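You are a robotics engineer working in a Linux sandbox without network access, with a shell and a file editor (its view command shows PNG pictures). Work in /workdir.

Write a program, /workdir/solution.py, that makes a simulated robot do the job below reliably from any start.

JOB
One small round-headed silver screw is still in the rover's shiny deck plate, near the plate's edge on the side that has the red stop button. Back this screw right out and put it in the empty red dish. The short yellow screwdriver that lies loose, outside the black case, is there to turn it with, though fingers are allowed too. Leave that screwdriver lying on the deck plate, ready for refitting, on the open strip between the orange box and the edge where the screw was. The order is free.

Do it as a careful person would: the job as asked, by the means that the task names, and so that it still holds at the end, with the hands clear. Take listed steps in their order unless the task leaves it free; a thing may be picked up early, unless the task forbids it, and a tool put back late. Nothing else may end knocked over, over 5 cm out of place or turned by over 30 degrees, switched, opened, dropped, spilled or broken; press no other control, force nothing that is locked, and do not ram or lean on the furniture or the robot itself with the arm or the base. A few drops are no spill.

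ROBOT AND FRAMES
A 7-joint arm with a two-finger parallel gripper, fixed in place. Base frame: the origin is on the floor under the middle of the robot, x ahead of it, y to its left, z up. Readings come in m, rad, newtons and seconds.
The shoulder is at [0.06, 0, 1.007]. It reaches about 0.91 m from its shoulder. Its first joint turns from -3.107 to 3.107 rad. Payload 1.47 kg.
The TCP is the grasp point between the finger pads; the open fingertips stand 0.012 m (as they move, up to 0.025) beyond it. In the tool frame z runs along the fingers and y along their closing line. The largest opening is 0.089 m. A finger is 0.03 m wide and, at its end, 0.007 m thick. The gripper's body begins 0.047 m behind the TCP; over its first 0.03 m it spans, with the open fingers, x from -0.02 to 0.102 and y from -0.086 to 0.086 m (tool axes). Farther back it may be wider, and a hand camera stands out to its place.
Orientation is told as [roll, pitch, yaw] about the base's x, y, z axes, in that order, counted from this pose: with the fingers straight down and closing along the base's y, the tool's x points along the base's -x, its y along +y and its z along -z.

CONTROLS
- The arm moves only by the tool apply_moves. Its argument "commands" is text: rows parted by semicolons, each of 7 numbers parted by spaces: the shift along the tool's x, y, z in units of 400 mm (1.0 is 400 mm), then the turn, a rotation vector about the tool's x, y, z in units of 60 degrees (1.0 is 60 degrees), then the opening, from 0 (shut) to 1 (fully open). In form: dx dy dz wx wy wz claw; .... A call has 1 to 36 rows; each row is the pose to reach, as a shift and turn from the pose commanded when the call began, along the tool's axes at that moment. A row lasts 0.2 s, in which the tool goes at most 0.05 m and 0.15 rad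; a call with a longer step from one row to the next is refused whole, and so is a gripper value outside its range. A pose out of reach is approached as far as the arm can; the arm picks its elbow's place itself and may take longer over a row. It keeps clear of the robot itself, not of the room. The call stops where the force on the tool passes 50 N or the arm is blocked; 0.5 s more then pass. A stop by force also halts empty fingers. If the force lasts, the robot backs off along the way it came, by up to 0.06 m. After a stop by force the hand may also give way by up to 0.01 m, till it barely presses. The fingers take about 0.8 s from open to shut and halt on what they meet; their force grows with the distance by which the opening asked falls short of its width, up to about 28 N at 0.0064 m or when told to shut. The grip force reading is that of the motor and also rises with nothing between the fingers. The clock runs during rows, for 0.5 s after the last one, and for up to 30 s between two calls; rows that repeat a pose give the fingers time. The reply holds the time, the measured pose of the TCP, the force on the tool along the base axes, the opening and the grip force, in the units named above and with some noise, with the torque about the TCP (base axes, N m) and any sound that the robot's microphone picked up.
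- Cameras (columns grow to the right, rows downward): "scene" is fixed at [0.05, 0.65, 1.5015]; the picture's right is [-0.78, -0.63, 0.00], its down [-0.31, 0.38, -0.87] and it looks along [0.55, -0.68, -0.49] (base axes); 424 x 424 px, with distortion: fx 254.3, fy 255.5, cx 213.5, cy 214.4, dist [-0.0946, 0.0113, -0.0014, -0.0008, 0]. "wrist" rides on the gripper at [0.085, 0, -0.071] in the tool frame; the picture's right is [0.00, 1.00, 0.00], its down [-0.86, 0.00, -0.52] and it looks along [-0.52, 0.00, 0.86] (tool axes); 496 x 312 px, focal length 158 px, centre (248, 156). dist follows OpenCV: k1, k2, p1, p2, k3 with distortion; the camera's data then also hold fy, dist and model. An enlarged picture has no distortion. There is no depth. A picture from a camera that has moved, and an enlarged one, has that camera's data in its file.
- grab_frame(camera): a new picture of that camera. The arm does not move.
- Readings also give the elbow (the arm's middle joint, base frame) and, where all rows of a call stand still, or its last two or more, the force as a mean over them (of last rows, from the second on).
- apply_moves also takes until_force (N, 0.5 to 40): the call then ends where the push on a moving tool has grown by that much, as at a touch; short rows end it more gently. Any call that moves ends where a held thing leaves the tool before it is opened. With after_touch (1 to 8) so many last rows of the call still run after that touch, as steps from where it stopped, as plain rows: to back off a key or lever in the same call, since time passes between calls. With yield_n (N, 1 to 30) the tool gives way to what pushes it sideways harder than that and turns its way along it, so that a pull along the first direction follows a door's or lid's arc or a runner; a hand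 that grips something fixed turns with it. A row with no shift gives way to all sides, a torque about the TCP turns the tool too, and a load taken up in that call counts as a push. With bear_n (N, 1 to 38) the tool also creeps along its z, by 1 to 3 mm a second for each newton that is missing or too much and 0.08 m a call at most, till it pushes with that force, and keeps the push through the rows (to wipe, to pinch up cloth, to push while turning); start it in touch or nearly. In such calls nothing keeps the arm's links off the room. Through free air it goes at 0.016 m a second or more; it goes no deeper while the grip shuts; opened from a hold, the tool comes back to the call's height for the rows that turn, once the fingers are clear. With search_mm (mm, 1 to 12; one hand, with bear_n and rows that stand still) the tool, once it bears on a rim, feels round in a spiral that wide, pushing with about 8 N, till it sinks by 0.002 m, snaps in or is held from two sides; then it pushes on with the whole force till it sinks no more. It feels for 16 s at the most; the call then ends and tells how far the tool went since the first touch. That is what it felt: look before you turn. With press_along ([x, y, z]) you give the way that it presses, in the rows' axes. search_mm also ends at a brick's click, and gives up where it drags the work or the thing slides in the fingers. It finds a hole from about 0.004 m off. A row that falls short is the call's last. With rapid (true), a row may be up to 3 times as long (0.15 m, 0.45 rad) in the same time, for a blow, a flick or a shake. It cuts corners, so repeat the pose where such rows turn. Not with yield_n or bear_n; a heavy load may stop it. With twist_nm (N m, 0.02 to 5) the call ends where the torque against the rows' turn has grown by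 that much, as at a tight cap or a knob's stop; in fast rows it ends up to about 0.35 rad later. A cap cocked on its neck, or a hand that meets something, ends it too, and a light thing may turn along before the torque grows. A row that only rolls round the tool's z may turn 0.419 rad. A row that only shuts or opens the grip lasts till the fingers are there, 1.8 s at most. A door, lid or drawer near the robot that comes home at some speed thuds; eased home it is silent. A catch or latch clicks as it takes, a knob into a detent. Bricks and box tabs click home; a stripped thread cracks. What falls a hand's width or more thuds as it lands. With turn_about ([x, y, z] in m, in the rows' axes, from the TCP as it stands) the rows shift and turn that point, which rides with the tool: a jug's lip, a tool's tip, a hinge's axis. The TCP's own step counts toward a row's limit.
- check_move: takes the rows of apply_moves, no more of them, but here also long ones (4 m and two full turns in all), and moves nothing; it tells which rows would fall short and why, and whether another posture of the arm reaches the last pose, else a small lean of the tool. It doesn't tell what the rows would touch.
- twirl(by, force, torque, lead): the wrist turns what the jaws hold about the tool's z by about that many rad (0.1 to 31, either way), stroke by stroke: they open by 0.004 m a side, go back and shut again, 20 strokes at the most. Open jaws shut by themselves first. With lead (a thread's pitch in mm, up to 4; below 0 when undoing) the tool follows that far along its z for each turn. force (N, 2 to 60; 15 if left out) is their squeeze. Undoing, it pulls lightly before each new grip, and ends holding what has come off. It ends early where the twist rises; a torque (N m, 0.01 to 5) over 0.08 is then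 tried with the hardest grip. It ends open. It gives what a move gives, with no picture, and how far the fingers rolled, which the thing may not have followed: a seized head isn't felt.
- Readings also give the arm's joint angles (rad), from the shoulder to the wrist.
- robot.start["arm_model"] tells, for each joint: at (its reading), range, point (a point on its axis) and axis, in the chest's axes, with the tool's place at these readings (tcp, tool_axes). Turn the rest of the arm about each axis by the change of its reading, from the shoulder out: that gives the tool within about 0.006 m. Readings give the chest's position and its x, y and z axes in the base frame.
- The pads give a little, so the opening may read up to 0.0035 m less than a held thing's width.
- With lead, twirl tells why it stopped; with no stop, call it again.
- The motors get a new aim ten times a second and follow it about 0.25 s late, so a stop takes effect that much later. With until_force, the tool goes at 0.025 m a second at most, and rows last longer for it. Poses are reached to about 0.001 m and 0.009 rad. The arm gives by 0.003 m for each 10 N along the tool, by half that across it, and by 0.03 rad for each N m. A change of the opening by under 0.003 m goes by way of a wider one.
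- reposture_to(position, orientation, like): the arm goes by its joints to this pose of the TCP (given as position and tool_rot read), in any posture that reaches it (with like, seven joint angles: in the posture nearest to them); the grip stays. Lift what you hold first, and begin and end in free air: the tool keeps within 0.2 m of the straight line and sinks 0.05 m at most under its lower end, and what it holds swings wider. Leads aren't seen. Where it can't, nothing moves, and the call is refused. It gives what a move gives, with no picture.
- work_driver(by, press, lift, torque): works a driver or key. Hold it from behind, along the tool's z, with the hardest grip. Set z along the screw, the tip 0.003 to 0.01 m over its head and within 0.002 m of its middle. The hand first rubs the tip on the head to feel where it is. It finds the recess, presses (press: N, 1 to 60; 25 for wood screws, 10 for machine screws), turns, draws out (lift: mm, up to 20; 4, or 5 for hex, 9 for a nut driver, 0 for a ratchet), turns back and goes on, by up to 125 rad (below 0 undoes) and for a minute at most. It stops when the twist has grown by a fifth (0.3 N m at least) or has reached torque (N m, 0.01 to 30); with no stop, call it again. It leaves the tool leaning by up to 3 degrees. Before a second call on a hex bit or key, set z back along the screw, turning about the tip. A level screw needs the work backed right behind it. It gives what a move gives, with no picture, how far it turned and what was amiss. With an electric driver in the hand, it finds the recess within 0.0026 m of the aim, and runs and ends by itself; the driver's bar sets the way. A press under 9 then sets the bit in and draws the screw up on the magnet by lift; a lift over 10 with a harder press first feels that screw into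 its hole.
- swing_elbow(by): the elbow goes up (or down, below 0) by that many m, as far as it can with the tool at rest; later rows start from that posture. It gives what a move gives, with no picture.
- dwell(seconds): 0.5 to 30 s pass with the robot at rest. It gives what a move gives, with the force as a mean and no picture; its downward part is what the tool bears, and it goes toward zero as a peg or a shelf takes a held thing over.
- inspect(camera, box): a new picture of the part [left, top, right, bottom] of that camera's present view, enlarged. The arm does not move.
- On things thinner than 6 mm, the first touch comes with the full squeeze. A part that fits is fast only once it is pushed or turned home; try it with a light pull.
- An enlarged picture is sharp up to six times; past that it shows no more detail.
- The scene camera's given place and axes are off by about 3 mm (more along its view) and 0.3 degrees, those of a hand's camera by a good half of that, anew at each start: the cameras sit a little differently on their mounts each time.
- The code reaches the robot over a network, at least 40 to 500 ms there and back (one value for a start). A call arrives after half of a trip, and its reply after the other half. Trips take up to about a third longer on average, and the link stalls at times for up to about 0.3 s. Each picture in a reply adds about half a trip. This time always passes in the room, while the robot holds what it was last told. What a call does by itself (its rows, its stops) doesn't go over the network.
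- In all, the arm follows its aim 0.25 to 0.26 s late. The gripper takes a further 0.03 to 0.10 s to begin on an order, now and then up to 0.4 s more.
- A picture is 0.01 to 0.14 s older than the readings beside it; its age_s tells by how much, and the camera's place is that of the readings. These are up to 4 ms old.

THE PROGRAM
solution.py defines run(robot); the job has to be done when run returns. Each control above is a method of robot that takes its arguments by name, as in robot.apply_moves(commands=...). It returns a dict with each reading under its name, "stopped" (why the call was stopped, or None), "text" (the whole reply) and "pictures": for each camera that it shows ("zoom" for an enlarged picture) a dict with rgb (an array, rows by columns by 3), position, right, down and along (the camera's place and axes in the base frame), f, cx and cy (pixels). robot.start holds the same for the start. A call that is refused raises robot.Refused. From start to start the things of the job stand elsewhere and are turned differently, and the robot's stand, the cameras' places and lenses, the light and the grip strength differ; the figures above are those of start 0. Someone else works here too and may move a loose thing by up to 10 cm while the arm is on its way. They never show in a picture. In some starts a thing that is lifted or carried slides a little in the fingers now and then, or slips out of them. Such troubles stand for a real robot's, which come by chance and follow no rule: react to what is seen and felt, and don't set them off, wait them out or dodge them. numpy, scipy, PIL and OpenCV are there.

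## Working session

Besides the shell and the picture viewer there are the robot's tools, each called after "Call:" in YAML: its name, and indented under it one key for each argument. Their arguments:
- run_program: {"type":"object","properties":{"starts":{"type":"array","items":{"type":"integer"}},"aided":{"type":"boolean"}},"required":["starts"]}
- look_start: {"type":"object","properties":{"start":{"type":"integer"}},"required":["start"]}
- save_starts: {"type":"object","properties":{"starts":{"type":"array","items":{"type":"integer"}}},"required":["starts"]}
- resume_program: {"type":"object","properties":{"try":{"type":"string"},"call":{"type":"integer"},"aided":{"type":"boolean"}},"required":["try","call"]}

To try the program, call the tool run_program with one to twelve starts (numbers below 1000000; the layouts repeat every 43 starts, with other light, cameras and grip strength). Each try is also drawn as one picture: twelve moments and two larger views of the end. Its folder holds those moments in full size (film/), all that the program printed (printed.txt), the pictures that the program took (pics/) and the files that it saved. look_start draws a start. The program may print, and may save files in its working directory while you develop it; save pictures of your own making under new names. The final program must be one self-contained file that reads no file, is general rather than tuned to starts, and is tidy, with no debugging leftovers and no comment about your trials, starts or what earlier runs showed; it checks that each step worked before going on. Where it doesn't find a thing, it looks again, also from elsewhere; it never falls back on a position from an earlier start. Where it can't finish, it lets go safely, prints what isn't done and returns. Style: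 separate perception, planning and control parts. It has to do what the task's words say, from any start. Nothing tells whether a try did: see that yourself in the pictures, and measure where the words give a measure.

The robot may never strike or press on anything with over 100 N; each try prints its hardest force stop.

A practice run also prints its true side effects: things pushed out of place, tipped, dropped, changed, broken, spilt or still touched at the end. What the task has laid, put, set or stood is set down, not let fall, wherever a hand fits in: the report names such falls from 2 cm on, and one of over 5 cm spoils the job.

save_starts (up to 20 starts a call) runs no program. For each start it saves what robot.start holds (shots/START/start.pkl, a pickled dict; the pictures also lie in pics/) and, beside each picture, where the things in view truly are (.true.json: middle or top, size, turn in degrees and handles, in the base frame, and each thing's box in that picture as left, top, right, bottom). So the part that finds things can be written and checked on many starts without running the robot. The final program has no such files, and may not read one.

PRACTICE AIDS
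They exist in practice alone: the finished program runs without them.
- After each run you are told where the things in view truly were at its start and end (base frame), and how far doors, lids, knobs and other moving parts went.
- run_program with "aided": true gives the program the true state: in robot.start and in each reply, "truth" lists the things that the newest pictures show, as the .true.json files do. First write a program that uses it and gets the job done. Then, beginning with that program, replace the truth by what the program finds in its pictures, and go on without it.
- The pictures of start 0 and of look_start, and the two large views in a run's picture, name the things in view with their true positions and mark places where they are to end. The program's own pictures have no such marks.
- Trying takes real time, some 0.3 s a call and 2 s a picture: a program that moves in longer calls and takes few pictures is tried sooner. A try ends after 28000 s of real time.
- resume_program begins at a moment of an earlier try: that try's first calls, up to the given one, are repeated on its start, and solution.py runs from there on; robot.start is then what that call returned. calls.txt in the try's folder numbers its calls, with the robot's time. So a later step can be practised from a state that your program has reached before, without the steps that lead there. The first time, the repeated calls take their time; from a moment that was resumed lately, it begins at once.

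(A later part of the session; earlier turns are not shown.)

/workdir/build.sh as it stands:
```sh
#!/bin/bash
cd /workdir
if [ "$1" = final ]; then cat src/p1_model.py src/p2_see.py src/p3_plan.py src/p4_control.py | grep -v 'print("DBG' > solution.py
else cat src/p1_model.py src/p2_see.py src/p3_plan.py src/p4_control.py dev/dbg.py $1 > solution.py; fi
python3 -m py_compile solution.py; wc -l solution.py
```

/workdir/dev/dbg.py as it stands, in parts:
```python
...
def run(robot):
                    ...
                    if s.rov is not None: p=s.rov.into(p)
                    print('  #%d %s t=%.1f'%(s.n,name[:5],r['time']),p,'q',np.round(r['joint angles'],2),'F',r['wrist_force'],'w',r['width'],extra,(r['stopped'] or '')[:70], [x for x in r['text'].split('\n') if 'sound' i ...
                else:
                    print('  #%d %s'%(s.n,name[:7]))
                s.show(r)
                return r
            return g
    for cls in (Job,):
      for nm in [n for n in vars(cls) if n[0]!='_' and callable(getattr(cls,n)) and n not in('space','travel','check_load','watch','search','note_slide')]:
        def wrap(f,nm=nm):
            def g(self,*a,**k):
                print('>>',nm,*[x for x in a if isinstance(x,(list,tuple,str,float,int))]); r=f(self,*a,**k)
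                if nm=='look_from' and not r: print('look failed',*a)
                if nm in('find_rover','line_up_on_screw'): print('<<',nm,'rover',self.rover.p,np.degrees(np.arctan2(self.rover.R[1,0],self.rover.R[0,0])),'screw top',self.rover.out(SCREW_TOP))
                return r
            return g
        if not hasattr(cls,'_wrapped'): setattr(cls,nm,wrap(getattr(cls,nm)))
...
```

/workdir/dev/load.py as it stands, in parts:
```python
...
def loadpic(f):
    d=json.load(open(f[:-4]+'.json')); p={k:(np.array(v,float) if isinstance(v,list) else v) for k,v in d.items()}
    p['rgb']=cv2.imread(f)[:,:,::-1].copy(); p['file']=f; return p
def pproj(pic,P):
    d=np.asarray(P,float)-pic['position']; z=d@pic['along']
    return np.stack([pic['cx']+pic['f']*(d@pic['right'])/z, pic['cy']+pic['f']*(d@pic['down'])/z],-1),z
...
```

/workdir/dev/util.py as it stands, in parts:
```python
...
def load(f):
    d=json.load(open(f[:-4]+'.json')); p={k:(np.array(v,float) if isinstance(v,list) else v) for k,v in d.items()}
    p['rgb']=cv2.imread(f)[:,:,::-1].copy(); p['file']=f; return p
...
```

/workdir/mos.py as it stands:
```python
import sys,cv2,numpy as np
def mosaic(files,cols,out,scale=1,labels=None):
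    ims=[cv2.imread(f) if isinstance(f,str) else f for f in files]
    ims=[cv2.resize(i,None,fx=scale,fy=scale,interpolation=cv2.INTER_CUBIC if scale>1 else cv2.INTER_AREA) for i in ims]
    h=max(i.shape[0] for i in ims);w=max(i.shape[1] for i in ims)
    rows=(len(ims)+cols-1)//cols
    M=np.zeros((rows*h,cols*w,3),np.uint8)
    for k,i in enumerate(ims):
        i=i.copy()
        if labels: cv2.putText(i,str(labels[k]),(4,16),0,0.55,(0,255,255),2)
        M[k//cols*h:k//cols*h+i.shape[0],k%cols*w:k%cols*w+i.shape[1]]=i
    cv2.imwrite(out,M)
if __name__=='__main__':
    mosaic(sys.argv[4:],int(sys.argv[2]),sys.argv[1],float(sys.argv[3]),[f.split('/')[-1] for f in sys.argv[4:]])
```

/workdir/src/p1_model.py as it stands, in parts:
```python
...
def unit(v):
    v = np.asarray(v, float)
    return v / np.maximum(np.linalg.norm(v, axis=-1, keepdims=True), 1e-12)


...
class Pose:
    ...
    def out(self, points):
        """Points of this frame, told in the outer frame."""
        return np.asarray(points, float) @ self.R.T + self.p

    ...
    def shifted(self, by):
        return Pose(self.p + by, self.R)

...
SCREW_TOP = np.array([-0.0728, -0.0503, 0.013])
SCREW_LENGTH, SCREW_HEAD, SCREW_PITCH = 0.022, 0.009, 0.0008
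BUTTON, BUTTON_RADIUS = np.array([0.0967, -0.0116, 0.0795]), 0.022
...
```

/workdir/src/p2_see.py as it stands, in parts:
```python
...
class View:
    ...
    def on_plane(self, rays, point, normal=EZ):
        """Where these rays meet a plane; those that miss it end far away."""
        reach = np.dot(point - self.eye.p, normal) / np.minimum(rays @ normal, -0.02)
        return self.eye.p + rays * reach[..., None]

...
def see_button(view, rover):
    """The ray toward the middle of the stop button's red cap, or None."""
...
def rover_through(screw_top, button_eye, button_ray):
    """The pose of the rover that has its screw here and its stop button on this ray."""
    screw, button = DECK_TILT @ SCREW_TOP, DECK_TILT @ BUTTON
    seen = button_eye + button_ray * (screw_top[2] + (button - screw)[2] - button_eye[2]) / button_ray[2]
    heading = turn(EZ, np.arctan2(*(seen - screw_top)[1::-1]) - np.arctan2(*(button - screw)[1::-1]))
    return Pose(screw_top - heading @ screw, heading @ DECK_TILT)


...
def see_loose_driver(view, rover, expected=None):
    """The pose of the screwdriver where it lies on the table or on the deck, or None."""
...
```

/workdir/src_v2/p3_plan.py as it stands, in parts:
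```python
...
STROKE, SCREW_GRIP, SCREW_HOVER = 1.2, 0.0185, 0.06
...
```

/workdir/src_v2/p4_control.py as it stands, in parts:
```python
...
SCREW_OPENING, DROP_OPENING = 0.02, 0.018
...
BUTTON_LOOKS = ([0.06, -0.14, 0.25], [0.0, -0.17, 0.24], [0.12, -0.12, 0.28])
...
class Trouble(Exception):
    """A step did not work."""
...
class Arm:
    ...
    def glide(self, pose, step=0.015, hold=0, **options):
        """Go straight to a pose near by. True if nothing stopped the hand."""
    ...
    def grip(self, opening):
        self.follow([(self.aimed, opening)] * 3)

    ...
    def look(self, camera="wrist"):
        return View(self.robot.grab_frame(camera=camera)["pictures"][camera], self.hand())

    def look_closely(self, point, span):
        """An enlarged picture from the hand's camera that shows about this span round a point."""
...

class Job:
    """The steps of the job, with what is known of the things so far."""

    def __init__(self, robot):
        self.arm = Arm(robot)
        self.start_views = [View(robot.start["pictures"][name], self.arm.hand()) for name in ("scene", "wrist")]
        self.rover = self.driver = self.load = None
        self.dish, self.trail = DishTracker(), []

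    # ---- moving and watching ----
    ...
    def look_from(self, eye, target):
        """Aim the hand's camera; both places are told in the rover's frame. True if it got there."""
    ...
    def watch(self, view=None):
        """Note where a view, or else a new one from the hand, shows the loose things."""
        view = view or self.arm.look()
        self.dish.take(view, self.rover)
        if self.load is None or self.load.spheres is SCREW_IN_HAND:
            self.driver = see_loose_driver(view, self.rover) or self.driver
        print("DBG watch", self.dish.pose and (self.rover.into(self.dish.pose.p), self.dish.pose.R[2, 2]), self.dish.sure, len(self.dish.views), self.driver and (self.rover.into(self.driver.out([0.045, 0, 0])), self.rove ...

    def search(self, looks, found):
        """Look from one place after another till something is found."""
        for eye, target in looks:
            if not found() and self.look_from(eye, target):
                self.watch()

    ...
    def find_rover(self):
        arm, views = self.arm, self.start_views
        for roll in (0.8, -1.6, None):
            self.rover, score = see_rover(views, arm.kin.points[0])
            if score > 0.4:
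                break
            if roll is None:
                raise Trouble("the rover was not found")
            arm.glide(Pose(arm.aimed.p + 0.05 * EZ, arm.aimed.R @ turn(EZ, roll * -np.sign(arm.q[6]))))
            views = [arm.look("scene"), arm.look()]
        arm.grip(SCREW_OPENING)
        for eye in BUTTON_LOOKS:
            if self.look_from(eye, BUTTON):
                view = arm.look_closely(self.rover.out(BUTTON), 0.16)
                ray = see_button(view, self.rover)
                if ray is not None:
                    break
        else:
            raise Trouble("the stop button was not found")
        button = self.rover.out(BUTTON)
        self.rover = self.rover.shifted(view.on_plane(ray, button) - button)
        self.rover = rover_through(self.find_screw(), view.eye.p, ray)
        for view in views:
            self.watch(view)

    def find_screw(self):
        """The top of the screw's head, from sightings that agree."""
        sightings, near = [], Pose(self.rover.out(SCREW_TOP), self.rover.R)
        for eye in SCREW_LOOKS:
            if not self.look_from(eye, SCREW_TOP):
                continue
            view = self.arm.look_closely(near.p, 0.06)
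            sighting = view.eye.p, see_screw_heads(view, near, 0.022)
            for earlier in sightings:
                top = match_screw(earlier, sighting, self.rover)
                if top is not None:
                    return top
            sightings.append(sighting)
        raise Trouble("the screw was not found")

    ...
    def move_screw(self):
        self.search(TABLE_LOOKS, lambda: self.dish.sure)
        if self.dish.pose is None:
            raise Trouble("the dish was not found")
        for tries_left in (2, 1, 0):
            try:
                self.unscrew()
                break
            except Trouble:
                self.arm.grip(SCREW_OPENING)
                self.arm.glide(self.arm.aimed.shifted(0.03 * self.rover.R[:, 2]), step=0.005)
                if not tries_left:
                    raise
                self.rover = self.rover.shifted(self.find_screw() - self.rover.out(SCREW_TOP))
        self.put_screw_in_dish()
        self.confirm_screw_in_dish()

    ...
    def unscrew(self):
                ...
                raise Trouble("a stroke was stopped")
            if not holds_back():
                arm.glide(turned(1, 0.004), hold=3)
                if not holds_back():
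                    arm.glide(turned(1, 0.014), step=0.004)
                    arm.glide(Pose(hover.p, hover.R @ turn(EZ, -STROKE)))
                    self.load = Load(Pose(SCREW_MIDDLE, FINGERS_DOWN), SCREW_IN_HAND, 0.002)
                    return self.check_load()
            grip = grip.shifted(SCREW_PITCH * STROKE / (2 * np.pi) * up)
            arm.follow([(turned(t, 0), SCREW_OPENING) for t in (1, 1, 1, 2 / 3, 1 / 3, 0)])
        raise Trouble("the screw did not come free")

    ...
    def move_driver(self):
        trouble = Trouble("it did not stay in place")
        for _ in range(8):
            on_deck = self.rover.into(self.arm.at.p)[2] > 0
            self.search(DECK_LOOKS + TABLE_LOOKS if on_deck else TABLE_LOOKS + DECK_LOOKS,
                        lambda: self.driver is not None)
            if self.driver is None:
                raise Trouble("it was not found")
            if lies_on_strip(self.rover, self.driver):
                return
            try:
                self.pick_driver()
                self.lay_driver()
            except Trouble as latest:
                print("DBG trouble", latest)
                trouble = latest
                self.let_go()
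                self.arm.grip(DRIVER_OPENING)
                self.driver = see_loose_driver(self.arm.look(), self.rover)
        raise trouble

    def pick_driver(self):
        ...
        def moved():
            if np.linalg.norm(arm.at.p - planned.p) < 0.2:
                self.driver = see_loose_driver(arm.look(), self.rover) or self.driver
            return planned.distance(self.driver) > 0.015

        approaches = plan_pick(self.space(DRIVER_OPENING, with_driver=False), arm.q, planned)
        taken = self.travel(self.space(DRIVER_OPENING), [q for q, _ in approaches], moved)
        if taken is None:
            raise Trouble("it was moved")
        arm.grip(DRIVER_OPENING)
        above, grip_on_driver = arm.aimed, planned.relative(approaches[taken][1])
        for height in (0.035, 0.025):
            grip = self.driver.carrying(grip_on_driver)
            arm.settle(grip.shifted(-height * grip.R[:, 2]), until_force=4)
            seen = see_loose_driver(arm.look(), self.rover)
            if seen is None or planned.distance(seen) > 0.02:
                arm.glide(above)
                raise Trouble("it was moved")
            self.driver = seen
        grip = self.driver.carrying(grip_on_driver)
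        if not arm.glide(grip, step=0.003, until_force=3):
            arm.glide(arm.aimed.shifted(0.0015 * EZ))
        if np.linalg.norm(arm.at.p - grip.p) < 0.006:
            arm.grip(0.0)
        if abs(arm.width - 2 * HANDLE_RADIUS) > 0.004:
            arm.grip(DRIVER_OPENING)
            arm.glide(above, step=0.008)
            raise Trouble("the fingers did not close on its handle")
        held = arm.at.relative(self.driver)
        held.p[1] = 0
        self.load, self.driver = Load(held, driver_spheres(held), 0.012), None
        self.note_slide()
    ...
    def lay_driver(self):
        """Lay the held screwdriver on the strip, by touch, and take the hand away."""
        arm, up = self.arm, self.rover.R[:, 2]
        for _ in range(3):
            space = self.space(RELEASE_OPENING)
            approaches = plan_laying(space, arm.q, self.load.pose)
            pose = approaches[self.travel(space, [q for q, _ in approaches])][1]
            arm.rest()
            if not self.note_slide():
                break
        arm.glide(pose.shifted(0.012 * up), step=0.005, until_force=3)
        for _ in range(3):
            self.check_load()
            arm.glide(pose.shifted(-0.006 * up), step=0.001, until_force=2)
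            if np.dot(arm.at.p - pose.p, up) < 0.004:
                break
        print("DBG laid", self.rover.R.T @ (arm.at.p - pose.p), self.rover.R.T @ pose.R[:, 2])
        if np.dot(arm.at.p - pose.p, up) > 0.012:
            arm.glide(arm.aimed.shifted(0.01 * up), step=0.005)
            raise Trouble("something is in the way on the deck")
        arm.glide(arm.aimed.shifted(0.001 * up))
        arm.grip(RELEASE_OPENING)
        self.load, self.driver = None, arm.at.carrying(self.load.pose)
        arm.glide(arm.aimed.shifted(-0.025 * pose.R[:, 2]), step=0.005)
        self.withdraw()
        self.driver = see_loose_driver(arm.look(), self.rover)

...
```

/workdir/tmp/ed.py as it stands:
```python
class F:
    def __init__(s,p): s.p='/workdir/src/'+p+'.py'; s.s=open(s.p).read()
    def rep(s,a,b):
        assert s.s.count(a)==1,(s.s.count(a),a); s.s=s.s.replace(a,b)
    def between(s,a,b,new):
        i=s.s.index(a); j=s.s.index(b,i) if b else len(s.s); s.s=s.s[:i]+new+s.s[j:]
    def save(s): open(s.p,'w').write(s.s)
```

```bash
cd /workdir && cat > tmp/e5.py <<'EOF'
import sys; sys.path.insert(0,'tmp')
from ed import F
f=F('p4_control')
f.rep('''            self.driver = see_loose_driver(view, self.rover) or self.driver
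''','''            self.driver = see_loose_driver(view, self.rover, self.driver) or self.driver
''')
f.rep('''    def search(self, looks, found):''','''    def look_for_driver(self):
        """The pose of the screwdriver if the hand's camera shows it now, else None."""
        return see_loose_driver(self.arm.look(), self.rover, self.driver)

    def search(self, looks, found):''')
f.between('''        arm.grip(SCREW_OPENING)
        for eye in BUTTON_LOOKS''','''    def find_screw''','''        arm.grip(SCREW_OPENING)
        eye, ray = self.find_button()
        self.rover = rover_through(self.find_screw(), eye, ray)
        for view in views:
            self.watch(view)

    def find_button(self):
        """Place the rover by its stop button. Returns the camera's place and its ray toward the button."""
        button = self.rover.out(BUTTON)
        for eye in BUTTON_LOOKS:
            if self.look_from(eye, BUTTON):
                view = self.arm.look_closely(button, 0.16)
                ray = see_button(view, self.rover)
                if ray is not None:
                    self.rover = self.rover.shifted(view.on_plane(ray, button) - button)
                    return view.eye.p, ray
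        raise Trouble("the stop button was not found")

''')
f.rep('''                if not tries_left:
                    raise
                self.rover = self.rover.shifted(self.find_screw() - self.rover.out(SCREW_TOP))
''','''                self.find_button()
                if not tries_left:
                    raise
                self.rover = self.rover.shifted((self.find_screw() - self.rover.out(SCREW_TOP)) * [1, 1, 0])
''')
f.rep('''            grip = grip.shifted(SCREW_PITCH * STROKE / (2 * np.pi) * up)
''','''            grip = grip.shifted(SCREW_PITCH * STROKE / (2 * np.pi) * up + giving_way(arm.force - unloaded, up))
''')
f.rep('''class Job:
''','''def giving_way(force, axis):
    """The shift across an axis that relieves the hand of part of a sideways force."""
    sideways = force - np.dot(force, axis) * axis
    return unit(sideways) * np.interp(np.linalg.norm(sideways), [2, 12], [0, 0.002])


class Job:
''')
f.rep('''                self.driver = see_loose_driver(self.arm.look(), self.rover)
        raise trouble''','''                self.driver = self.look_for_driver()
        raise trouble''')
f.rep('''                self.driver = see_loose_driver(arm.look(), self.rover) or self.driver
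''','''                self.driver = self.look_for_driver() or self.driver
''')
f.rep('''            seen = see_loose_driver(arm.look(), self.rover)
''','''            seen = self.look_for_driver()
''')
f.rep('''        if np.linalg.norm(arm.at.p - grip.p) < 0.006:
''','''        if arm.at.p[2] < grip.p[2] + 0.008:
''')
f.rep('''        self.driver = see_loose_driver(arm.look(), self.rover)

    def withdraw''','''        self.driver = self.look_for_driver()

    def withdraw''')
f.save()
EOF
python3 tmp/e5.py && sed -i "s/'note_slide')\]/'note_slide','look_for_driver')]/" dev/dbg.py && ./build.sh && awk '/>> move_driver/{f=1} f' runs/021_start14/log.txt | cut -c1-200 | awk '{ if ($0 ~ /^  #/) {sub(/ q \[[^]]*\]/,""); print} else print }' | tail -32; grep -h "DBG drop\|DBG laid" runs/02*/log.txt
```

```text
1810 solution.py
      TRUE short cros [-0.04  -0.044  0.026] yaw -180 tilt 27
  #158 grab_fr
DBG slide 0.0 [-0.0037  0.      0.0248] 0.0199
  #159 apply t=301.5 [-0.0078 -0.0318  0.0386] F [0.2, -0.7, -0.6] w 0.0199   
      TRUE short cros [-0.034 -0.025  0.023] yaw -180 tilt 27
  #160 apply t=304.3 [-0.0078 -0.0324  0.0299] F [0.4, -0.3, -0.5] w 0.0199  stopped in row 11: the force on the tool changed by as much as was ask 
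      TRUE short cros [-0.034 -0.025  0.014] yaw -180 tilt 27
  #161 apply t=305.6 [-0.0079 -0.0319  0.0299] F [-0.2, -1.4, 0.6] w 0.0199  stopped in row 3: the force on the tool changed by as much as was aske 
      TRUE deck screw [ 0.112 -0.143 -0.295] yaw 86 tilt 87
  #162 apply t=306.9 [-0.0081 -0.0322  0.0299] F [0.0, -0.1, 1.0] w 0.0199  stopped in row 3: the force on the tool changed by as much as was aske 
DBG laid [ 0.0003 -0.0001  0.0041] [ 0.818   0.2311 -0.5267]
  #163 apply t=307.8 [-0.0081 -0.0322  0.0305] F [0.5, -0.2, -0.7] w 0.0199   
      TRUE short cros [-0.034 -0.025  0.015] yaw -180 tilt 27
  #164 apply t=309.3 [-0.0085 -0.032   0.0317] F [-0.4, 0.3, 2.1] w 0.0297   
      TRUE short cros [-0.034 -0.021  0.009] yaw -180 tilt 21
  #165 apply t=311.1 [-0.0289 -0.0378  0.0442] F [0.0, 0.0, 1.2] w 0.0301   
>> withdraw
>> look_from [-0.02, -0.16, 0.22] [-0.02, -0.01, 0.0]
  #166 repos t=313.2 [-0.056  -0.0727  0.15  ] F [-0.4, 0.4, -0.4] w 0.0296 dq 0.01  
  #167 repos t=315.0 [-0.0718 -0.0789  0.1628] F [-0.5, -0.4, 0.7] w 0.0301 dq 0.01  
  #168 dwell t=316.2 [-0.0715 -0.0789  0.1628] F [0.7, 0.5, 0.6] w 0.0301   
  #169 grab_fr
>> look_from [-0.02, -0.16, 0.22] [-0.02, -0.01, 0.0]
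  #170 repos t=318.6 [-0.07   -0.0795  0.1629] F [0.2, -0.1, -0.8] w 0.0301 dq 0.00  
  #171 dwell t=319.8 [-0.07   -0.0795  0.1629] F [0.3, 1.1, -0.1] w 0.0301   
  #172 grab_fr
DBG watch (array([ 0.1459, -0.1607, -0.2558]), np.float64(0.36673619564407023)) True 4 None
>> look_from [-0.13, -0.12, 0.2] [-0.02, -0.01, 0.0]
  #173 repos t=322.8 [-0.1453 -0.0697  0.1017] F [-0.7, 0.4, 0.4] w 0.0301 dq 0.02  
  #174 dwell t=324.0 [-0.1449 -0.07    0.1022] F [-0.9, -1.4, -0.1] w 0.0295   
  #175 grab_fr
DBG watch (array([ 0.1473, -0.156 , -0.3024]), np.float64(1.0)) True 4 (array([-0.0335, -0.0184,  0.01  ]), array([-1.    ,  0.0074]))
DBG drop (array([-0.0111,  0.0014,  0.0297]), np.float64(0.021))
DBG laid [-0.0001 -0.0001  0.002 ] [ 0.2571  0.2646 -0.9295]
DBG drop (array([-0.0209, -0.0166,  0.0392]), np.float64(0.031))
DBG laid [-0.0001  0.0007  0.0005] [-0.005   0.1411 -0.99  ]
DBG drop (array([ 0.0032, -0.0167,  0.0388]), np.float64(0.03))
DBG laid [-0.0002 -0.0002  0.002 ] [ 0.259   0.2686 -0.9278]
DBG drop (array([-0.0022, -0.0008,  0.0185]), np.float64(0.01))
DBG laid [ 0.0003  0.0003 -0.0005] [ 0.007   0.1362 -0.9907]
DBG drop (array([-0.0219,  0.0255,  0.0501]), np.float64(0.042))
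DBG laid [0.0001 0.0003 0.0001] [ 0.0022  0.2637 -0.9646]
DBG drop (array([-0.0296,  0.036 ,  0.0467]), np.float64(0.03))
DBG laid [ 0.     -0.0001 -0.0056] [-0.0006  0.1289 -0.9917]
DBG drop (array([0.0204, 0.0318, 0.0213]), np.float64(0.011))
DBG laid [ 0.0003 -0.0001  0.0041] [ 0.818   0.2311 -0.5267]
```

```bash
cd /workdir && cat > tmp/e6.py <<'EOF'
import sys; sys.path.insert(0,'tmp')
from ed import F
f=F('p4_control')
f.rep('''        if np.dot(arm.at.p - pose.p, up) > 0.012:
            arm.glide(arm.aimed.shifted(0.01 * up), step=0.005)
            raise Trouble("something is in the way on the deck")
''','''        if not arm.stopped or np.dot(arm.at.p - pose.p, up) > 0.012:
            arm.glide(pose.shifted(0.025 * up), step=0.005)
            raise Trouble("it did not come to rest on the deck")
''')
f.rep("arm.glide(pose.shifted(-0.006 * up), step=0.001, until_force=2)","arm.glide(pose.shifted(-0.01 * up), step=0.001, until_force=2)")
f.save()
EOF
python3 tmp/e6.py && ./build.sh
```

```text
1810 solution.py
```

Call:
run_program:
  starts: [11,12,62,44,47,48]
  aided: true

```text
start 11: the program ran to its end; ended at 253 s after 124 calls; force stops 0; side effects: none; picture: runs/022_start11/film.png
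truly, at the start (base frame, m): red parts dish middle [0.758, 0.38, 0.769], turned -48.0 degrees; short cross screwdriver middle [0.478, 0.165, 0.76], turned 9.0 degrees; rover deck top [0.666, 0.031, 1.068], turned -90.0 degrees; red stop button middle [0.651, -0.071, 1.138], slid to 0.0 (shut 0.0, open 0.006); rear port wheel middle [0.418, -0.147, 0.878], turned to -4.6 degrees (shut 0.0, open 360.0); helix antenna middle [0.695, 0.082, 1.324], turned -90.0 degrees
truly, at the end (base frame, m): deck screw middle [0.778, 0.384, 0.759], turned 163.0 degrees; red parts dish middle [0.759, 0.379, 0.769], turned -48.0 degrees; short cross screwdriver middle [0.641, 0.068, 1.078], turned 90.0 degrees; rover deck top [0.666, 0.032, 1.067], turned -90.0 degrees; red stop button middle [0.651, -0.07, 1.138], slid to 0.0 (shut 0.0, open 0.006); helix antenna middle [0.695, 0.083, 1.324], turned -90.0 degrees; orange box lid middle [0.837, -0.015, 1.187], turned to 5.8 degrees (shut 6.0, open 118.0); camera wing knob middle [0.781, 0.172, 1.236], turned to -0.0 degrees (shut -90.0, open 0.0); battery pack middle [0.85, -0.026, 1.107], turned -90.0 degrees; rover middle [0.773, 0.051, 1.053], turned -90.0 degrees; camera head middle [0.822, 0.22, 1.228], turned to -0.0 degrees (shut 0.0, open 50.0); battery isolator knob middle [0.808, -0.165, 1.027], turned to 90.0 degrees (shut 0.0, open 90.0); whip aerial middle [0.926, 0.144, 1.304], turned -90.0 degrees; rear port wheel middle [0.418, -0.146, 0.878], turned to -4.3 degrees (shut 0.0, open 360.0); helix antenna middle [0.97, 0.092, 1.337], turned -90.0 degrees
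truly, parts that move: red stop button slides from 0 (shut) to 6 (open) mm: 0 at the start, 0 to 0 on the way, 0 at the end; rear port wheel turns from 0 (shut) to 360 (open) degrees: -4.6 at the start, -4.6 to -4.3 on the way, -4.3 at the end; orange box lid turns from 6 (shut) to 118 (open) degrees: 5.8 at the start, 5.8 to 5.8 on the way, 5.8 at the end; camera head turns from 0 (shut) to 50 (open) degrees: -0 at the start, -0 to -0 on the way, -0 at the end; battery isolator knob turns from 0 (shut) to 90 (open) degrees: 90 at the start, 90 to 90 on the way, 90 at the end; front port wheel turns from 0 (shut) to 360 (open) degrees: 2.7 at the start, 2.7 to 3 on the way, 3 at the end; pendant power knob turns from 0 (shut) to 90 (open) degrees: 0 at the start, 0 to 0 on the way, 0 at the end; pendant reverse key slides from 0 (shut) to 2 (open) mm: -0 at the start, -0 to -0 on the way, -0 at the end

start 12: the program ran to its end; ended at 280 s after 159 calls; force stops 0; side effects: none; picture: runs/022_start12/film.png
truly, at the start (base frame, m): red parts dish middle [0.481, 0.007, 0.787], turned 3.0 degrees; short cross screwdriver middle [0.383, 0.206, 0.76], turned -106.0 degrees; rover deck top [0.728, 0.141, 1.077], turned -90.0 degrees
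truly, at the end (base frame, m): deck screw middle [0.428, 0.133, 0.761], turned -84.0 degrees; red parts dish middle [0.482, 0.014, 0.795], turned 4.0 degrees; short cross screwdriver middle [0.708, 0.157, 1.083], turned 92.0 degrees; rover deck top [0.728, 0.123, 1.073], turned -89.0 degrees; helix antenna middle [0.764, 0.185, 1.326], turned -89.0 degrees; red stop button middle [0.716, 0.023, 1.147], slid to 0.0 (shut 0.0, open 0.006); camera wing knob middle [0.846, 0.27, 1.232], turned to -0.0 degrees (shut -90.0, open 0.0); black cable loop middle [0.886, 0.161, 1.183], slid to -0.0 (shut 0.0, open 0.018); camera head middle [0.886, 0.318, 1.221], turned to -0.0 degrees (shut 0.0, open 50.0); orange box lid middle [0.903, 0.082, 1.189], turned to 5.8 degrees (shut 6.0, open 118.0); rover middle [0.834, 0.142, 1.054], turned -89.0 degrees; battery pack middle [0.913, 0.069, 1.109], turned -89.0 degrees; whip aerial middle [0.993, 0.247, 1.297], turned -89.0 degrees; front port wheel middle [0.522, 0.402, 0.877], turned to 2.0 degrees (shut 0.0, open 360.0); helix antenna middle [1.039, 0.197, 1.33], turned -89.0 degrees; rear port wheel middle [0.476, -0.065, 0.898], turned to -9.2 degrees (shut 0.0, open 360.0)
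truly, parts that move: red stop button slides from 0 (shut) to 6 (open) mm: 0 at the start, 0 to 0 on the way, 0 at the end; orange box lid turns from 6 (shut) to 118 (open) degrees: 5.8 at the start, 5.8 to 5.8 on the way, 5.8 at the end; black cable loop slides from 0 (shut) to 18 (open) mm: -0 at the start, -0 to -0 on the way, -0 at the end; camera wing knob turns from -90 (shut) to 0 (open) degrees: -0 at the start, -0 to -0 on the way, -0 at the end; rear port wheel turns from 0 (shut) to 360 (open) degrees: 2.6 at the start, -9.2 to 2.6 on the way, -9.2 at the end; camera head turns from 0 (shut) to 50 (open) degrees: -0 at the start, -0 to -0 on the way, -0 at the end; battery isolator knob turns from 0 (shut) to 90 (open) degrees: 90 at the start, 90 to 90 on the way, 90 at the end; front port wheel turns from 0 (shut) to 360 (open) degrees: -0 at the start, -0 to 2 on the way, 2 at the end
trouble: the fingers are not on the screw's head
trouble: the hand cannot reach into the dish
Not done: the screw is not in the dish (the hand cannot reach into the dish).

start 62: the program ran to its end; ended at 188 s after 105 calls; force stops 0; side effects: none; picture: runs/022_start62/film.png
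truly, at the start (base frame, m): red parts dish middle [0.152, -0.409, 0.767], turned 119.0 degrees; short cross screwdriver middle [0.212, -0.3, 0.76], turned 180.0 degrees; rover deck top [0.131, -0.616, 1.068], turned -180.0 degrees; red stop button middle [0.029, -0.602, 1.138], slid to 0.0 (shut 0.0, open 0.006); helix antenna middle [0.182, -0.645, 1.324], turned -180.0 degrees; rear port wheel middle [-0.048, -0.369, 0.878], turned to -4.7 degrees (shut 0.0, open 360.0)
truly, at the end (base frame, m): deck screw middle [0.151, -0.407, 0.765], turned -111.0 degrees; red parts dish middle [0.152, -0.409, 0.767], turned 119.0 degrees; short cross screwdriver middle [0.164, -0.595, 1.078], turned 0.0 degrees; rover deck top [0.132, -0.616, 1.068], turned -180.0 degrees; helix antenna middle [0.183, -0.645, 1.324], turned -180.0 degrees; red stop button middle [0.029, -0.602, 1.138], slid to 0.0 (shut 0.0, open 0.006); camera wing knob middle [0.272, -0.731, 1.236], turned to -0.0 degrees (shut -90.0, open 0.0); camera head middle [0.32, -0.771, 1.228], turned to -0.0 degrees (shut 0.0, open 50.0); orange box lid middle [0.085, -0.788, 1.187], turned to 5.8 degrees (shut 6.0, open 118.0); rover middle [0.151, -0.723, 1.053], turned -180.0 degrees; battery pack middle [0.074, -0.8, 1.108], turned -180.0 degrees; whip aerial middle [0.245, -0.876, 1.304], turned -180.0 degrees; front port wheel middle [0.42, -0.419, 0.878], turned to 2.6 degrees (shut 0.0, open 360.0); helix antenna middle [0.192, -0.92, 1.337], turned -180.0 degrees; rear port wheel middle [-0.047, -0.369, 0.878], turned to -4.5 degrees (shut 0.0, open 360.0)
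truly, parts that move: red stop button slides from 0 (shut) to 6 (open) mm: 0 at the start, 0 to 0 on the way, 0 at the end; rear port wheel turns from 0 (shut) to 360 (open) degrees: -4.7 at the start, -4.7 to -4.5 on the way, -4.5 at the end; orange box lid turns from 6 (shut) to 118 (open) degrees: 5.8 at the start, 5.8 to 5.8 on the way, 5.8 at the end; camera head turns from 0 (shut) to 50 (open) degrees: -0 at the start, -0 to -0 on the way, -0 at the end; battery isolator knob turns from 0 (shut) to 90 (open) degrees: 90 at the start, 90 to 90 on the way, 90 at the end; front port wheel turns from 0 (shut) to 360 (open) degrees: 2.3 at the start, 2.3 to 2.6 on the way, 2.6 at the end; black cable loop slides from 0 (shut) to 18 (open) mm: -0 at the start, -0 to -0 on the way, -0 at the end; camera wing knob turns from -90 (shut) to 0 (open) degrees: -0 at the start, -0 to -0 on the way, -0 at the end
trouble: it was moved

start 44: the program ran to its end; ended at 117 s after 54 calls; force stops 0; side effects: none; picture: runs/022_start44/film.png
truly, at the start (base frame, m): red parts dish middle [0.538, 0.09, 0.767], turned -144.0 degrees; short cross screwdriver middle [0.345, 0.133, 0.76], turned -62.0 degrees; rover deck top [0.666, 0.031, 1.068], turned -90.0 degrees; front port wheel middle [0.469, 0.32, 0.878], turned to 2.3 degrees (shut 0.0, open 360.0)
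truly, at the end (base frame, m): deck screw middle [0.543, 0.05, 0.758], turned 101.0 degrees; red parts dish middle [0.538, 0.09, 0.767], turned -144.0 degrees; short cross screwdriver middle [0.345, 0.133, 0.76], turned -62.0 degrees; rover deck top [0.666, 0.031, 1.068], turned -90.0 degrees; camera wing knob middle [0.781, 0.172, 1.236], turned to -0.0 degrees (shut -90.0, open 0.0); helix antenna middle [0.695, 0.083, 1.324], turned -90.0 degrees; camera head middle [0.821, 0.22, 1.228], turned to -0.0 degrees (shut 0.0, open 50.0); black cable loop middle [0.822, 0.064, 1.184], slid to -0.0 (shut 0.0, open 0.018); red stop button middle [0.652, -0.071, 1.138], slid to 0.0 (shut 0.0, open 0.006); rover middle [0.773, 0.051, 1.053], turned -90.0 degrees; orange box lid middle [0.838, -0.015, 1.187], turned to 5.8 degrees (shut 6.0, open 118.0); whip aerial middle [0.926, 0.145, 1.304], turned -90.0 degrees; battery pack middle [0.85, -0.025, 1.108], turned -90.0 degrees; front port wheel middle [0.469, 0.32, 0.878], turned to 2.5 degrees (shut 0.0, open 360.0); helix antenna middle [0.97, 0.092, 1.337], turned -90.0 degrees; computer mouse middle [0.757, 0.163, 0.769], turned -106.0 degrees
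truly, parts that move: front port wheel turns from 0 (shut) to 360 (open) degrees: 2.3 at the start, 2.3 to 2.5 on the way, 2.5 at the end; red stop button slides from 0 (shut) to 6 (open) mm: 0 at the start, 0 to 0 on the way, 0 at the end; orange box lid turns from 6 (shut) to 118 (open) degrees: 5.8 at the start, 5.8 to 5.8 on the way, 5.8 at the end; black cable loop slides from 0 (shut) to 18 (open) mm: -0 at the start, -0 to -0 on the way, -0 at the end; camera wing knob turns from -90 (shut) to 0 (open) degrees: -0 at the start, -0 to -0 on the way, -0 at the end; camera head turns from 0 (shut) to 50 (open) degrees: -0 at the start, -0 to -0 on the way, -0 at the end; rear port wheel turns from 0 (shut) to 360 (open) degrees: -4.7 at the start, -4.7 to -4.5 on the way, -4.5 at the end; battery isolator knob turns from 0 (shut) to 90 (open) degrees: 90 at the start, 90 to 90 on the way, 90 at the end
trouble: the arm was stopped: the held thing left the tool; the commanded pose is now the measured 
Not done: the screw is not in the dish (the arm was stopped: the held thing left the tool; the commanded pose is now the measured one).
trouble: it slipped out of the fingers
Not done: the fingers still hold it (it slipped out of the fingers).

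start 47: the program ran to its end; ended at 205 s after 117 calls; force stops 0; side effects: none; picture: runs/022_start47/film.png
truly, at the start (base frame, m): red parts dish middle [0.616, 0.065, 0.769], turned 175.0 degrees; short cross screwdriver middle [0.473, 0.216, 0.76], turned 68.0 degrees; rover deck top [0.666, 0.082, 1.068], turned -90.0 degrees; red stop button middle [0.651, -0.021, 1.138], slid to 0.0 (shut 0.0, open 0.006); helix antenna middle [0.695, 0.133, 1.324], turned -90.0 degrees; rear port wheel middle [0.417, -0.096, 0.878], turned to -3.7 degrees (shut 0.0, open 360.0); camera wing knob middle [0.781, 0.221, 1.236], turned to -0.0 degrees (shut -90.0, open 0.0)
truly, at the end (base frame, m): deck screw middle [0.583, 0.08, 0.766], turned -100.0 degrees; red parts dish middle [0.616, 0.065, 0.769], turned 175.0 degrees; short cross screwdriver middle [0.645, 0.116, 1.078], turned 90.0 degrees; rover deck top [0.666, 0.082, 1.068], turned -90.0 degrees; red stop button middle [0.651, -0.02, 1.138], slid to 0.0 (shut 0.0, open 0.006); helix antenna middle [0.695, 0.133, 1.324], turned -90.0 degrees; orange box lid middle [0.837, 0.035, 1.187], turned to 5.8 degrees (shut 6.0, open 118.0); camera wing knob middle [0.781, 0.222, 1.236], turned to -0.0 degrees (shut -90.0, open 0.0); battery pack middle [0.849, 0.024, 1.107], turned -90.0 degrees; rover middle [0.772, 0.101, 1.053], turned -90.0 degrees; camera head middle [0.821, 0.27, 1.228], turned to -0.0 degrees (shut 0.0, open 50.0); whip aerial middle [0.926, 0.194, 1.304], turned -90.0 degrees; helix antenna middle [0.97, 0.142, 1.337], turned -90.0 degrees; rear port wheel middle [0.417, -0.096, 0.878], turned to -3.5 degrees (shut 0.0, open 360.0)
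truly, parts that move: red stop button slides from 0 (shut) to 6 (open) mm: 0 at the start, 0 to 0 on the way, 0 at the end; rear port wheel turns from 0 (shut) to 360 (open) degrees: -3.7 at the start, -3.7 to -3.5 on the way, -3.5 at the end; camera wing knob turns from -90 (shut) to 0 (open) degrees: -0 at the start, -0 to -0 on the way, -0 at the end; orange box lid turns from 6 (shut) to 118 (open) degrees: 5.8 at the start, 5.8 to 5.8 on the way, 5.8 at the end; camera head turns from 0 (shut) to 50 (open) degrees: -0 at the start, -0 to -0 on the way, -0 at the end; battery isolator knob turns from 0 (shut) to 90 (open) degrees: 90 at the start, 90 to 90 on the way, 90 at the end; front port wheel turns from 0 (shut) to 360 (open) degrees: 2 at the start, 2 to 2.3 on the way, 2.3 at the end; mouse scroll wheel turns from 0 (shut) to 360 (open) degrees: 0 at the start, 0 to 0 on the way, 0 at the end
trouble: it was moved

start 48: the program ran to its end; ended at 182 s after 101 calls; force stops 0; side effects: none; picture: runs/022_start48/film.png
truly, at the start (base frame, m): red parts dish middle [0.587, 0.138, 0.767], turned 101.0 degrees; short cross screwdriver middle [0.39, 0.249, 0.76], turned 96.0 degrees; rover deck top [0.716, 0.081, 1.068], turned -90.0 degrees; red stop button middle [0.702, -0.021, 1.138], slid to 0.0 (shut 0.0, open 0.006); helix antenna middle [0.745, 0.133, 1.324], turned -90.0 degrees; rear port wheel middle [0.469, -0.097, 0.878], turned to -4.7 degrees (shut 0.0, open 360.0)
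truly, at the end (base frame, m): deck screw middle [0.55, 0.137, 0.758], turned -87.0 degrees; red parts dish middle [0.587, 0.138, 0.767], turned 101.0 degrees; short cross screwdriver middle [0.69, 0.118, 1.078], turned 91.0 degrees; rover deck top [0.716, 0.082, 1.068], turned -90.0 degrees; helix antenna middle [0.745, 0.133, 1.324], turned -90.0 degrees; red stop button middle [0.702, -0.02, 1.138], slid to 0.0 (shut 0.0, open 0.006); camera wing knob middle [0.831, 0.222, 1.236], turned to -0.0 degrees (shut -90.0, open 0.0); black cable loop middle [0.872, 0.115, 1.184], slid to -0.0 (shut 0.0, open 0.018); orange box lid middle [0.888, 0.035, 1.187], turned to 5.8 degrees (shut 6.0, open 118.0); camera head middle [0.871, 0.27, 1.228], turned to -0.0 degrees (shut 0.0, open 50.0); battery pack middle [0.9, 0.025, 1.108], turned -90.0 degrees; rover middle [0.823, 0.101, 1.053], turned -90.0 degrees; whip aerial middle [0.976, 0.195, 1.304], turned -90.0 degrees; helix antenna middle [1.02, 0.143, 1.337], turned -90.0 degrees; rear port wheel middle [0.469, -0.097, 0.878], turned to -4.5 degrees (shut 0.0, open 360.0); front port wheel middle [0.519, 0.371, 0.878], turned to 2.6 degrees (shut 0.0, open 360.0)
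truly, parts that move: red stop button slides from 0 (shut) to 6 (open) mm: 0 at the start, 0 to 0 on the way, 0 at the end; rear port wheel turns from 0 (shut) to 360 (open) degrees: -4.7 at the start, -4.7 to -4.5 on the way, -4.5 at the end; orange box lid turns from 6 (shut) to 118 (open) degrees: 5.8 at the start, 5.8 to 5.8 on the way, 5.8 at the end; camera head turns from 0 (shut) to 50 (open) degrees: -0 at the start, -0 to -0 on the way, -0 at the end; battery isolator knob turns from 0 (shut) to 90 (open) degrees: 90 at the start, 90 to 90 on the way, 90 at the end; front port wheel turns from 0 (shut) to 360 (open) degrees: 2.3 at the start, 2.3 to 2.6 on the way, 2.6 at the end; mouse scroll wheel turns from 0 (shut) to 360 (open) degrees: 0 at the start, 0 to 0 on the way, 0 at the end; camera wing knob turns from -90 (shut) to 0 (open) degrees: -0 at the start, -0 to -0 on the way, -0 at the end
```

```bash
cd /workdir && cat > tmp/lg.sh <<'EOF'
#!/bin/bash
# lg.sh folder pattern count
awk -v p="$2" '$0 ~ p {f=1} f' /workdir/runs/$1/log.txt | awk '{ if ($0 ~ /^  #/) {sub(/ q \[[^]]*\]/,""); print} else print }' | cut -c1-200 | head -${3:-60}
EOF
chmod +x tmp/lg.sh; tail -32 runs/022_start44/log.txt | cut -c1-230; grep -h "left the tool" -B8 -A12 runs/020_start0/log.txt | cut -c1-200; grep -n "slipped" -B14 -A6 runs/020_start0/log.txt | cut -c1-200
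```

```text
      TRUE deck screw [-0.073 -0.051  0.003] yaw -90 tilt 5
DBG [-0.39  0.54 -2.24] 0.0091 [ 0.0007 -0.0003 -0.0013]
  #45 apply t=86.4 [-0.0726 -0.0508  0.0342] q [ 2.39 -0.73 -1.61  1.28 -0.71  1.68 -1.43] F [-0.8, -0.2, 0.2] w 0.0194   
      TRUE deck screw [-0.073 -0.051  0.003] yaw -89 tilt 5
  #46 apply t=89.0 [-0.0731 -0.0502  0.0342] q [ 2.4  -0.87 -1.44  1.27 -0.89  1.77 -2.55] F [3.5, 2.1, -0.6] w 0.0089   
      TRUE deck screw [-0.073 -0.051  0.003] yaw -18 tilt 5
DBG [ 2.89  1.35 -0.95] 0.0089 [ 0.0006 -0.     -0.0014]
  #47 apply t=91.1 [-0.073  -0.0506  0.0344] q [ 2.39 -0.73 -1.61  1.28 -0.71  1.68 -1.42] F [-0.1, 0.1, -0.5] w 0.0196   
      TRUE deck screw [-0.073 -0.051  0.003] yaw -17 tilt 5
  #48 apply t=93.7 [-0.0728 -0.0501  0.0349] q [ 2.4  -0.87 -1.44  1.26 -0.88  1.78 -2.55] F [0.3, -0.2, 0.1] w 0.0087   
      TRUE deck screw [-0.073 -0.05   0.004] yaw 53 tilt 5
DBG [ 0.   -0.04  0.07] 0.0087 [ 0.0004 -0.0003 -0.002 ]
  #49 apply t=95.1 [-0.0729 -0.0501  0.0371] q [ 2.4  -0.87 -1.45  1.25 -0.88  1.78 -2.55] F [-0.1, -0.5, -0.5] w 0.0087   
      TRUE deck screw [-0.074 -0.05   0.006] yaw 53 tilt 5
DBG [-0.18  0.11  0.36] 0.0087 [ 0.0004 -0.0002 -0.0042]
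  #50 apply t=96.4 [-0.0739 -0.05    0.0483] q [ 2.43 -0.85 -1.45  1.21 -0.88  1.81 -2.56] F [0.0, 0.0, 0.4] w 0.0087   
      TRUE deck screw [-0.074 -0.049  0.017] yaw 53 tilt 5
  #51 apply t=97.4 [-0.0753 -0.0527  0.0738] q [ 2.48 -0.82 -1.46  1.11 -0.87  1.87 -2.59] F [-0.6, 0.1, -0.3] w 0.0087   
      TRUE deck screw [-0.075 -0.052  0.043] yaw 53 tilt 5
>> put_screw_in_dish
>> hover_over_dish 0.005
  #52 repos t=109.0 [-0.1644 -0.1096  0.067 ] q [ 2.54 -0.44 -1.59  1.48 -0.92  1.71 -2.3 ] F [-0.2, 0.0, -0.3] w 0.0087 dq 0.01  
      TRUE deck screw [-0.151 -0.101  0.038] yaw 56 tilt 27
  #53 repos t=110.7 [-0.1445 -0.1535  0.0165] q [ 2.38  0.09 -1.68  1.9  -0.79  1.41 -2.1 ] F [1.3, 0.8, 0.9] w 0.0003 dq 0.28 like [ 2.6   0.13 -1.88  2.13 -0.98  1.47 -1.82] the held thing left the tool; the commanded pose is no
      TRUE deck screw [ 0.001 -0.135 -0.303] yaw 157 tilt 78
trouble: the arm was stopped: the held thing left the tool; the commanded pose is now the measured 
Not done: the screw is not in the dish (the arm was stopped: the held thing left the tool; the commanded pose is now the measured one).
>> let_go
  #54 repos t=116.7 [-0.181  -0.0399  0.1047] q [ 2.19  0.32 -1.77  1.92 -1.04  0.7  -2.02] F [0.2, -0.2, 1.1] w 0.0003 dq 0.03  
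      TRUE deck screw [ 0.002 -0.135 -0.305] yaw -169 tilt 90
trouble: it slipped out of the fingers
Not done: the fingers still hold it (it slipped out of the fingers).
145-  #80 apply t=184.7 [-0.0688 -0.2148 -0.2375] q [-2.03 -0.41  2.13  2.17  0.77  0.96  0.9 ] F [-0.3, 0.3, 0.2] w 0.0359   
146-  #81 apply t=186.2 [-0.0714 -0.218  -0.2515] q [-2.04 -0.44  2.15  2.18  0.81  0.94  0.87] F [1.2, -0.7, -0.6] w 0.0359   
147-  #82 apply t=187.7 [-0.0721 -0.2162 -0.2514] q [-2.04 -0.44  2.15  2.17  0.82  0.94  0.87] F [0.6, -0.2, 0.0] w 0.0359   
148-  #83 grab_fr
149-  #84 apply t=190.1 [-0.0739 -0.2178 -0.2624] q [-2.05 -0.47  2.17  2.17  0.85  0.93  0.85] F [0.1, -0.4, 0.3] w 0.0359   
150-  #85 apply t=191.6 [-0.073  -0.218  -0.2612] q [-2.04 -0.47  2.17  2.18  0.84  0.92  0.85] F [0.4, -0.2, -0.2] w 0.0359   
151-  #86 grab_fr
152-  #87 apply t=195.2 [-0.078  -0.2189 -0.2856] q [-2.07 -0.53  2.22  2.17  0.92  0.9   0.8 ] F [-0.1, -0.3, -0.5] w 0.0359   
153-  #88 apply t=197.1 [-0.0779 -0.2187 -0.285 ] q [-2.07 -0.53  2.22  2.17  0.92  0.9   0.8 ] F [0.3, 0.6, 1.9] w 0.0198   
154-      TRUE short cros [-0.035 -0.207 -0.303] yaw 16 tilt 8
155-  #89 grab_fr
156-DBG slide -0.0008255081693942063 [0.0028 0.     0.0206] 0.0198
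157-  #90 apply t=199.9 [-0.0797 -0.2351 -0.255 ] q [-1.97 -0.39  2.13  2.24  0.8   0.88  0.89] F [0.1, 0.0, -0.4] w 0.0   
158-      TRUE short cros [-0.037 -0.208 -0.304] yaw 15 tilt 113
159:trouble: it slipped out of the fingers
160:DBG trouble it slipped out of the fingers
161->> let_go
162-  #91 apply t=201.9 [-0.0799 -0.2349 -0.255 ] q [-1.97 -0.39  2.13  2.24  0.8   0.88  0.89] F [-1.0, 0.0, 0.6] w 0.0361   
163-  #92 grab_fr
164->> pick_driver
165-  #93 repos t=207.5 [-0.0709 -0.2123 -0.2372] q [-1.97 -0.45  2.06  2.16  0.83  0.98  0.91] F [0.4, 0.3, 0.3] w 0.0361 dq 0.06  
166-  #94 grab_fr
```

```bash
cd /workdir && tmp/lg.sh 022_start12 "cannot reach" 32; cat > tmp/crop.py <<'EOF'
exec(open('/workdir/dev/load.py').read())
d=sys.argv[1]; P=np.array(eval(sys.argv[2])); first=int(sys.argv[3])
ims=[];labs=[]
for f in sorted(glob.glob(f'/workdir/runs/{d}/pics/*.png')):
    if int(f.split('/')[-1][:3])<first: continue
    p=loadpic(f); (u,v),z=pproj(p,P)
    if z<0.02 or not(0<u<p['rgb'].shape[1] and 0<v<p['rgb'].shape[0]): continue
    k=300/(p['f']/z*0.12); M=np.array([[k,0,150-k*u],[0,k,150-k*v]])
    ims.append(cv2.warpAffine(p['rgb'][...,::-1].copy(),M,(300,300),flags=cv2.INTER_NEAREST)); labs.append(f.split('/')[-1][:5]+' %.2f'%z)
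mosaic(ims[:15],5,'tmp/m.png',1,labs)
EOF
ls runs/022_start12/pics | grep png | tr '\n' ' '; python3 tmp/crop.py 022_start12 "[0.428,0.133,0.757]" 130
```

```text
trouble: the hand cannot reach into the dish
Not done: the screw is not in the dish (the hand cannot reach into the dish).
>> let_go
  #122 repos t=221.0 [-0.1343 -0.1344  0.0449] F [0.5, 0.1, 0.0] w 0.009 dq 0.00  
      TRUE deck screw [-0.133 -0.13   0.015] yaw 33 tilt 12
  #123 repos t=222.6 [-0.0713 -0.1892 -0.0656] F [0.1, 0.7, 0.4] w 0.009 dq 0.04  
      TRUE deck screw [-0.067 -0.186 -0.096] yaw 20 tilt 11
  #124 repos t=224.0 [ 0.0239 -0.31   -0.2433] F [0.6, 0.5, -0.3] w 0.009 dq 0.02  
      TRUE deck screw [ 0.027 -0.312 -0.274] yaw 5 tilt 5
  #125 apply t=227.3 [ 0.0262 -0.3118 -0.2726] F [-0.4, -0.8, 1.5] w 0.009  stopped in row 14: the force on the tool changed by as much as was ask 
      TRUE deck screw [ 0.029 -0.313 -0.302] yaw 6 tilt 5
  #126 apply t=228.1 [ 0.0262 -0.3118 -0.2715] F [-0.6, 0.6, 0.0] w 0.009   
      TRUE deck screw [ 0.029 -0.313 -0.301] yaw 6 tilt 5
  #127 apply t=229.5 [ 0.0262 -0.3114 -0.2716] F [0.1, 0.6, 0.2] w 0.0208   
      TRUE deck screw [ 0.029 -0.312 -0.302] yaw 6 tilt 0
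  #128 apply t=230.4 [ 0.0234 -0.3091 -0.244 ] F [-0.6, -0.7, -0.1] w 0.0208   
>> move_driver
>> pick_driver
  #129 repos t=237.2 [-0.0793 -0.3463 -0.2416] F [-0.2, 0.4, 1.1] w 0.0208 dq 0.12 like [ 0.07 -0.06  0.53  2.61  0.49  0.42 -1.13]  
  #130 grab_fr
  #131 apply t=239.2 [-0.0791 -0.346  -0.2416] F [-1.4, 0.9, -0.4] w 0.0361   
  #132 apply t=240.4 [-0.0809 -0.3474 -0.2563] F [-0.1, -0.7, 0.0] w 0.0361   
  #133 apply t=241.6 [-0.0806 -0.3458 -0.2559] F [-1.0, -0.1, -0.5] w 0.0361   
  #134 grab_fr
  #135 apply t=242.9 [-0.0829 -0.346  -0.2653] F [-0.2, 0.0, 0.1] w 0.0361   
  #136 apply t=244.1 [-0.0818 -0.3462 -0.2662] F [0.4, 0.3, 0.2] w 0.0361   
  #137 grab_fr
  #138 apply t=246.9 [-0.0861 -0.3452 -0.2913] F [0.8, 0.2, 0.4] w 0.0361   
  #139 apply t=248.5 [-0.0863 -0.3453 -0.2915] F [0.2, 0.3, -0.3] w 0.0199   
      TRUE short cros [-0.044 -0.359 -0.307] yaw -17 tilt 1
  #140 grab_fr
DBG slide 8.081062403839624e-05 [-0.0036  0.      0.0184] 0.0199
000_scene.png 000_wrist.png 005_zoom.png 008_zoom.png 012_zoom.png 017_wrist.png 022_wrist.png 027_wrist.png 033_wrist.png 040_wrist.png 048_wrist.png 053_wrist.png 061_zoom.png 063_zoom.png 106_zoom.png 109_zoom.png 113_zoom.png 116_zoom.png 119_zoom.png 159_wrist.png 163_wrist.png 166_wrist.png 169_wrist.png 179_wrist.png 191_wrist.png 
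```

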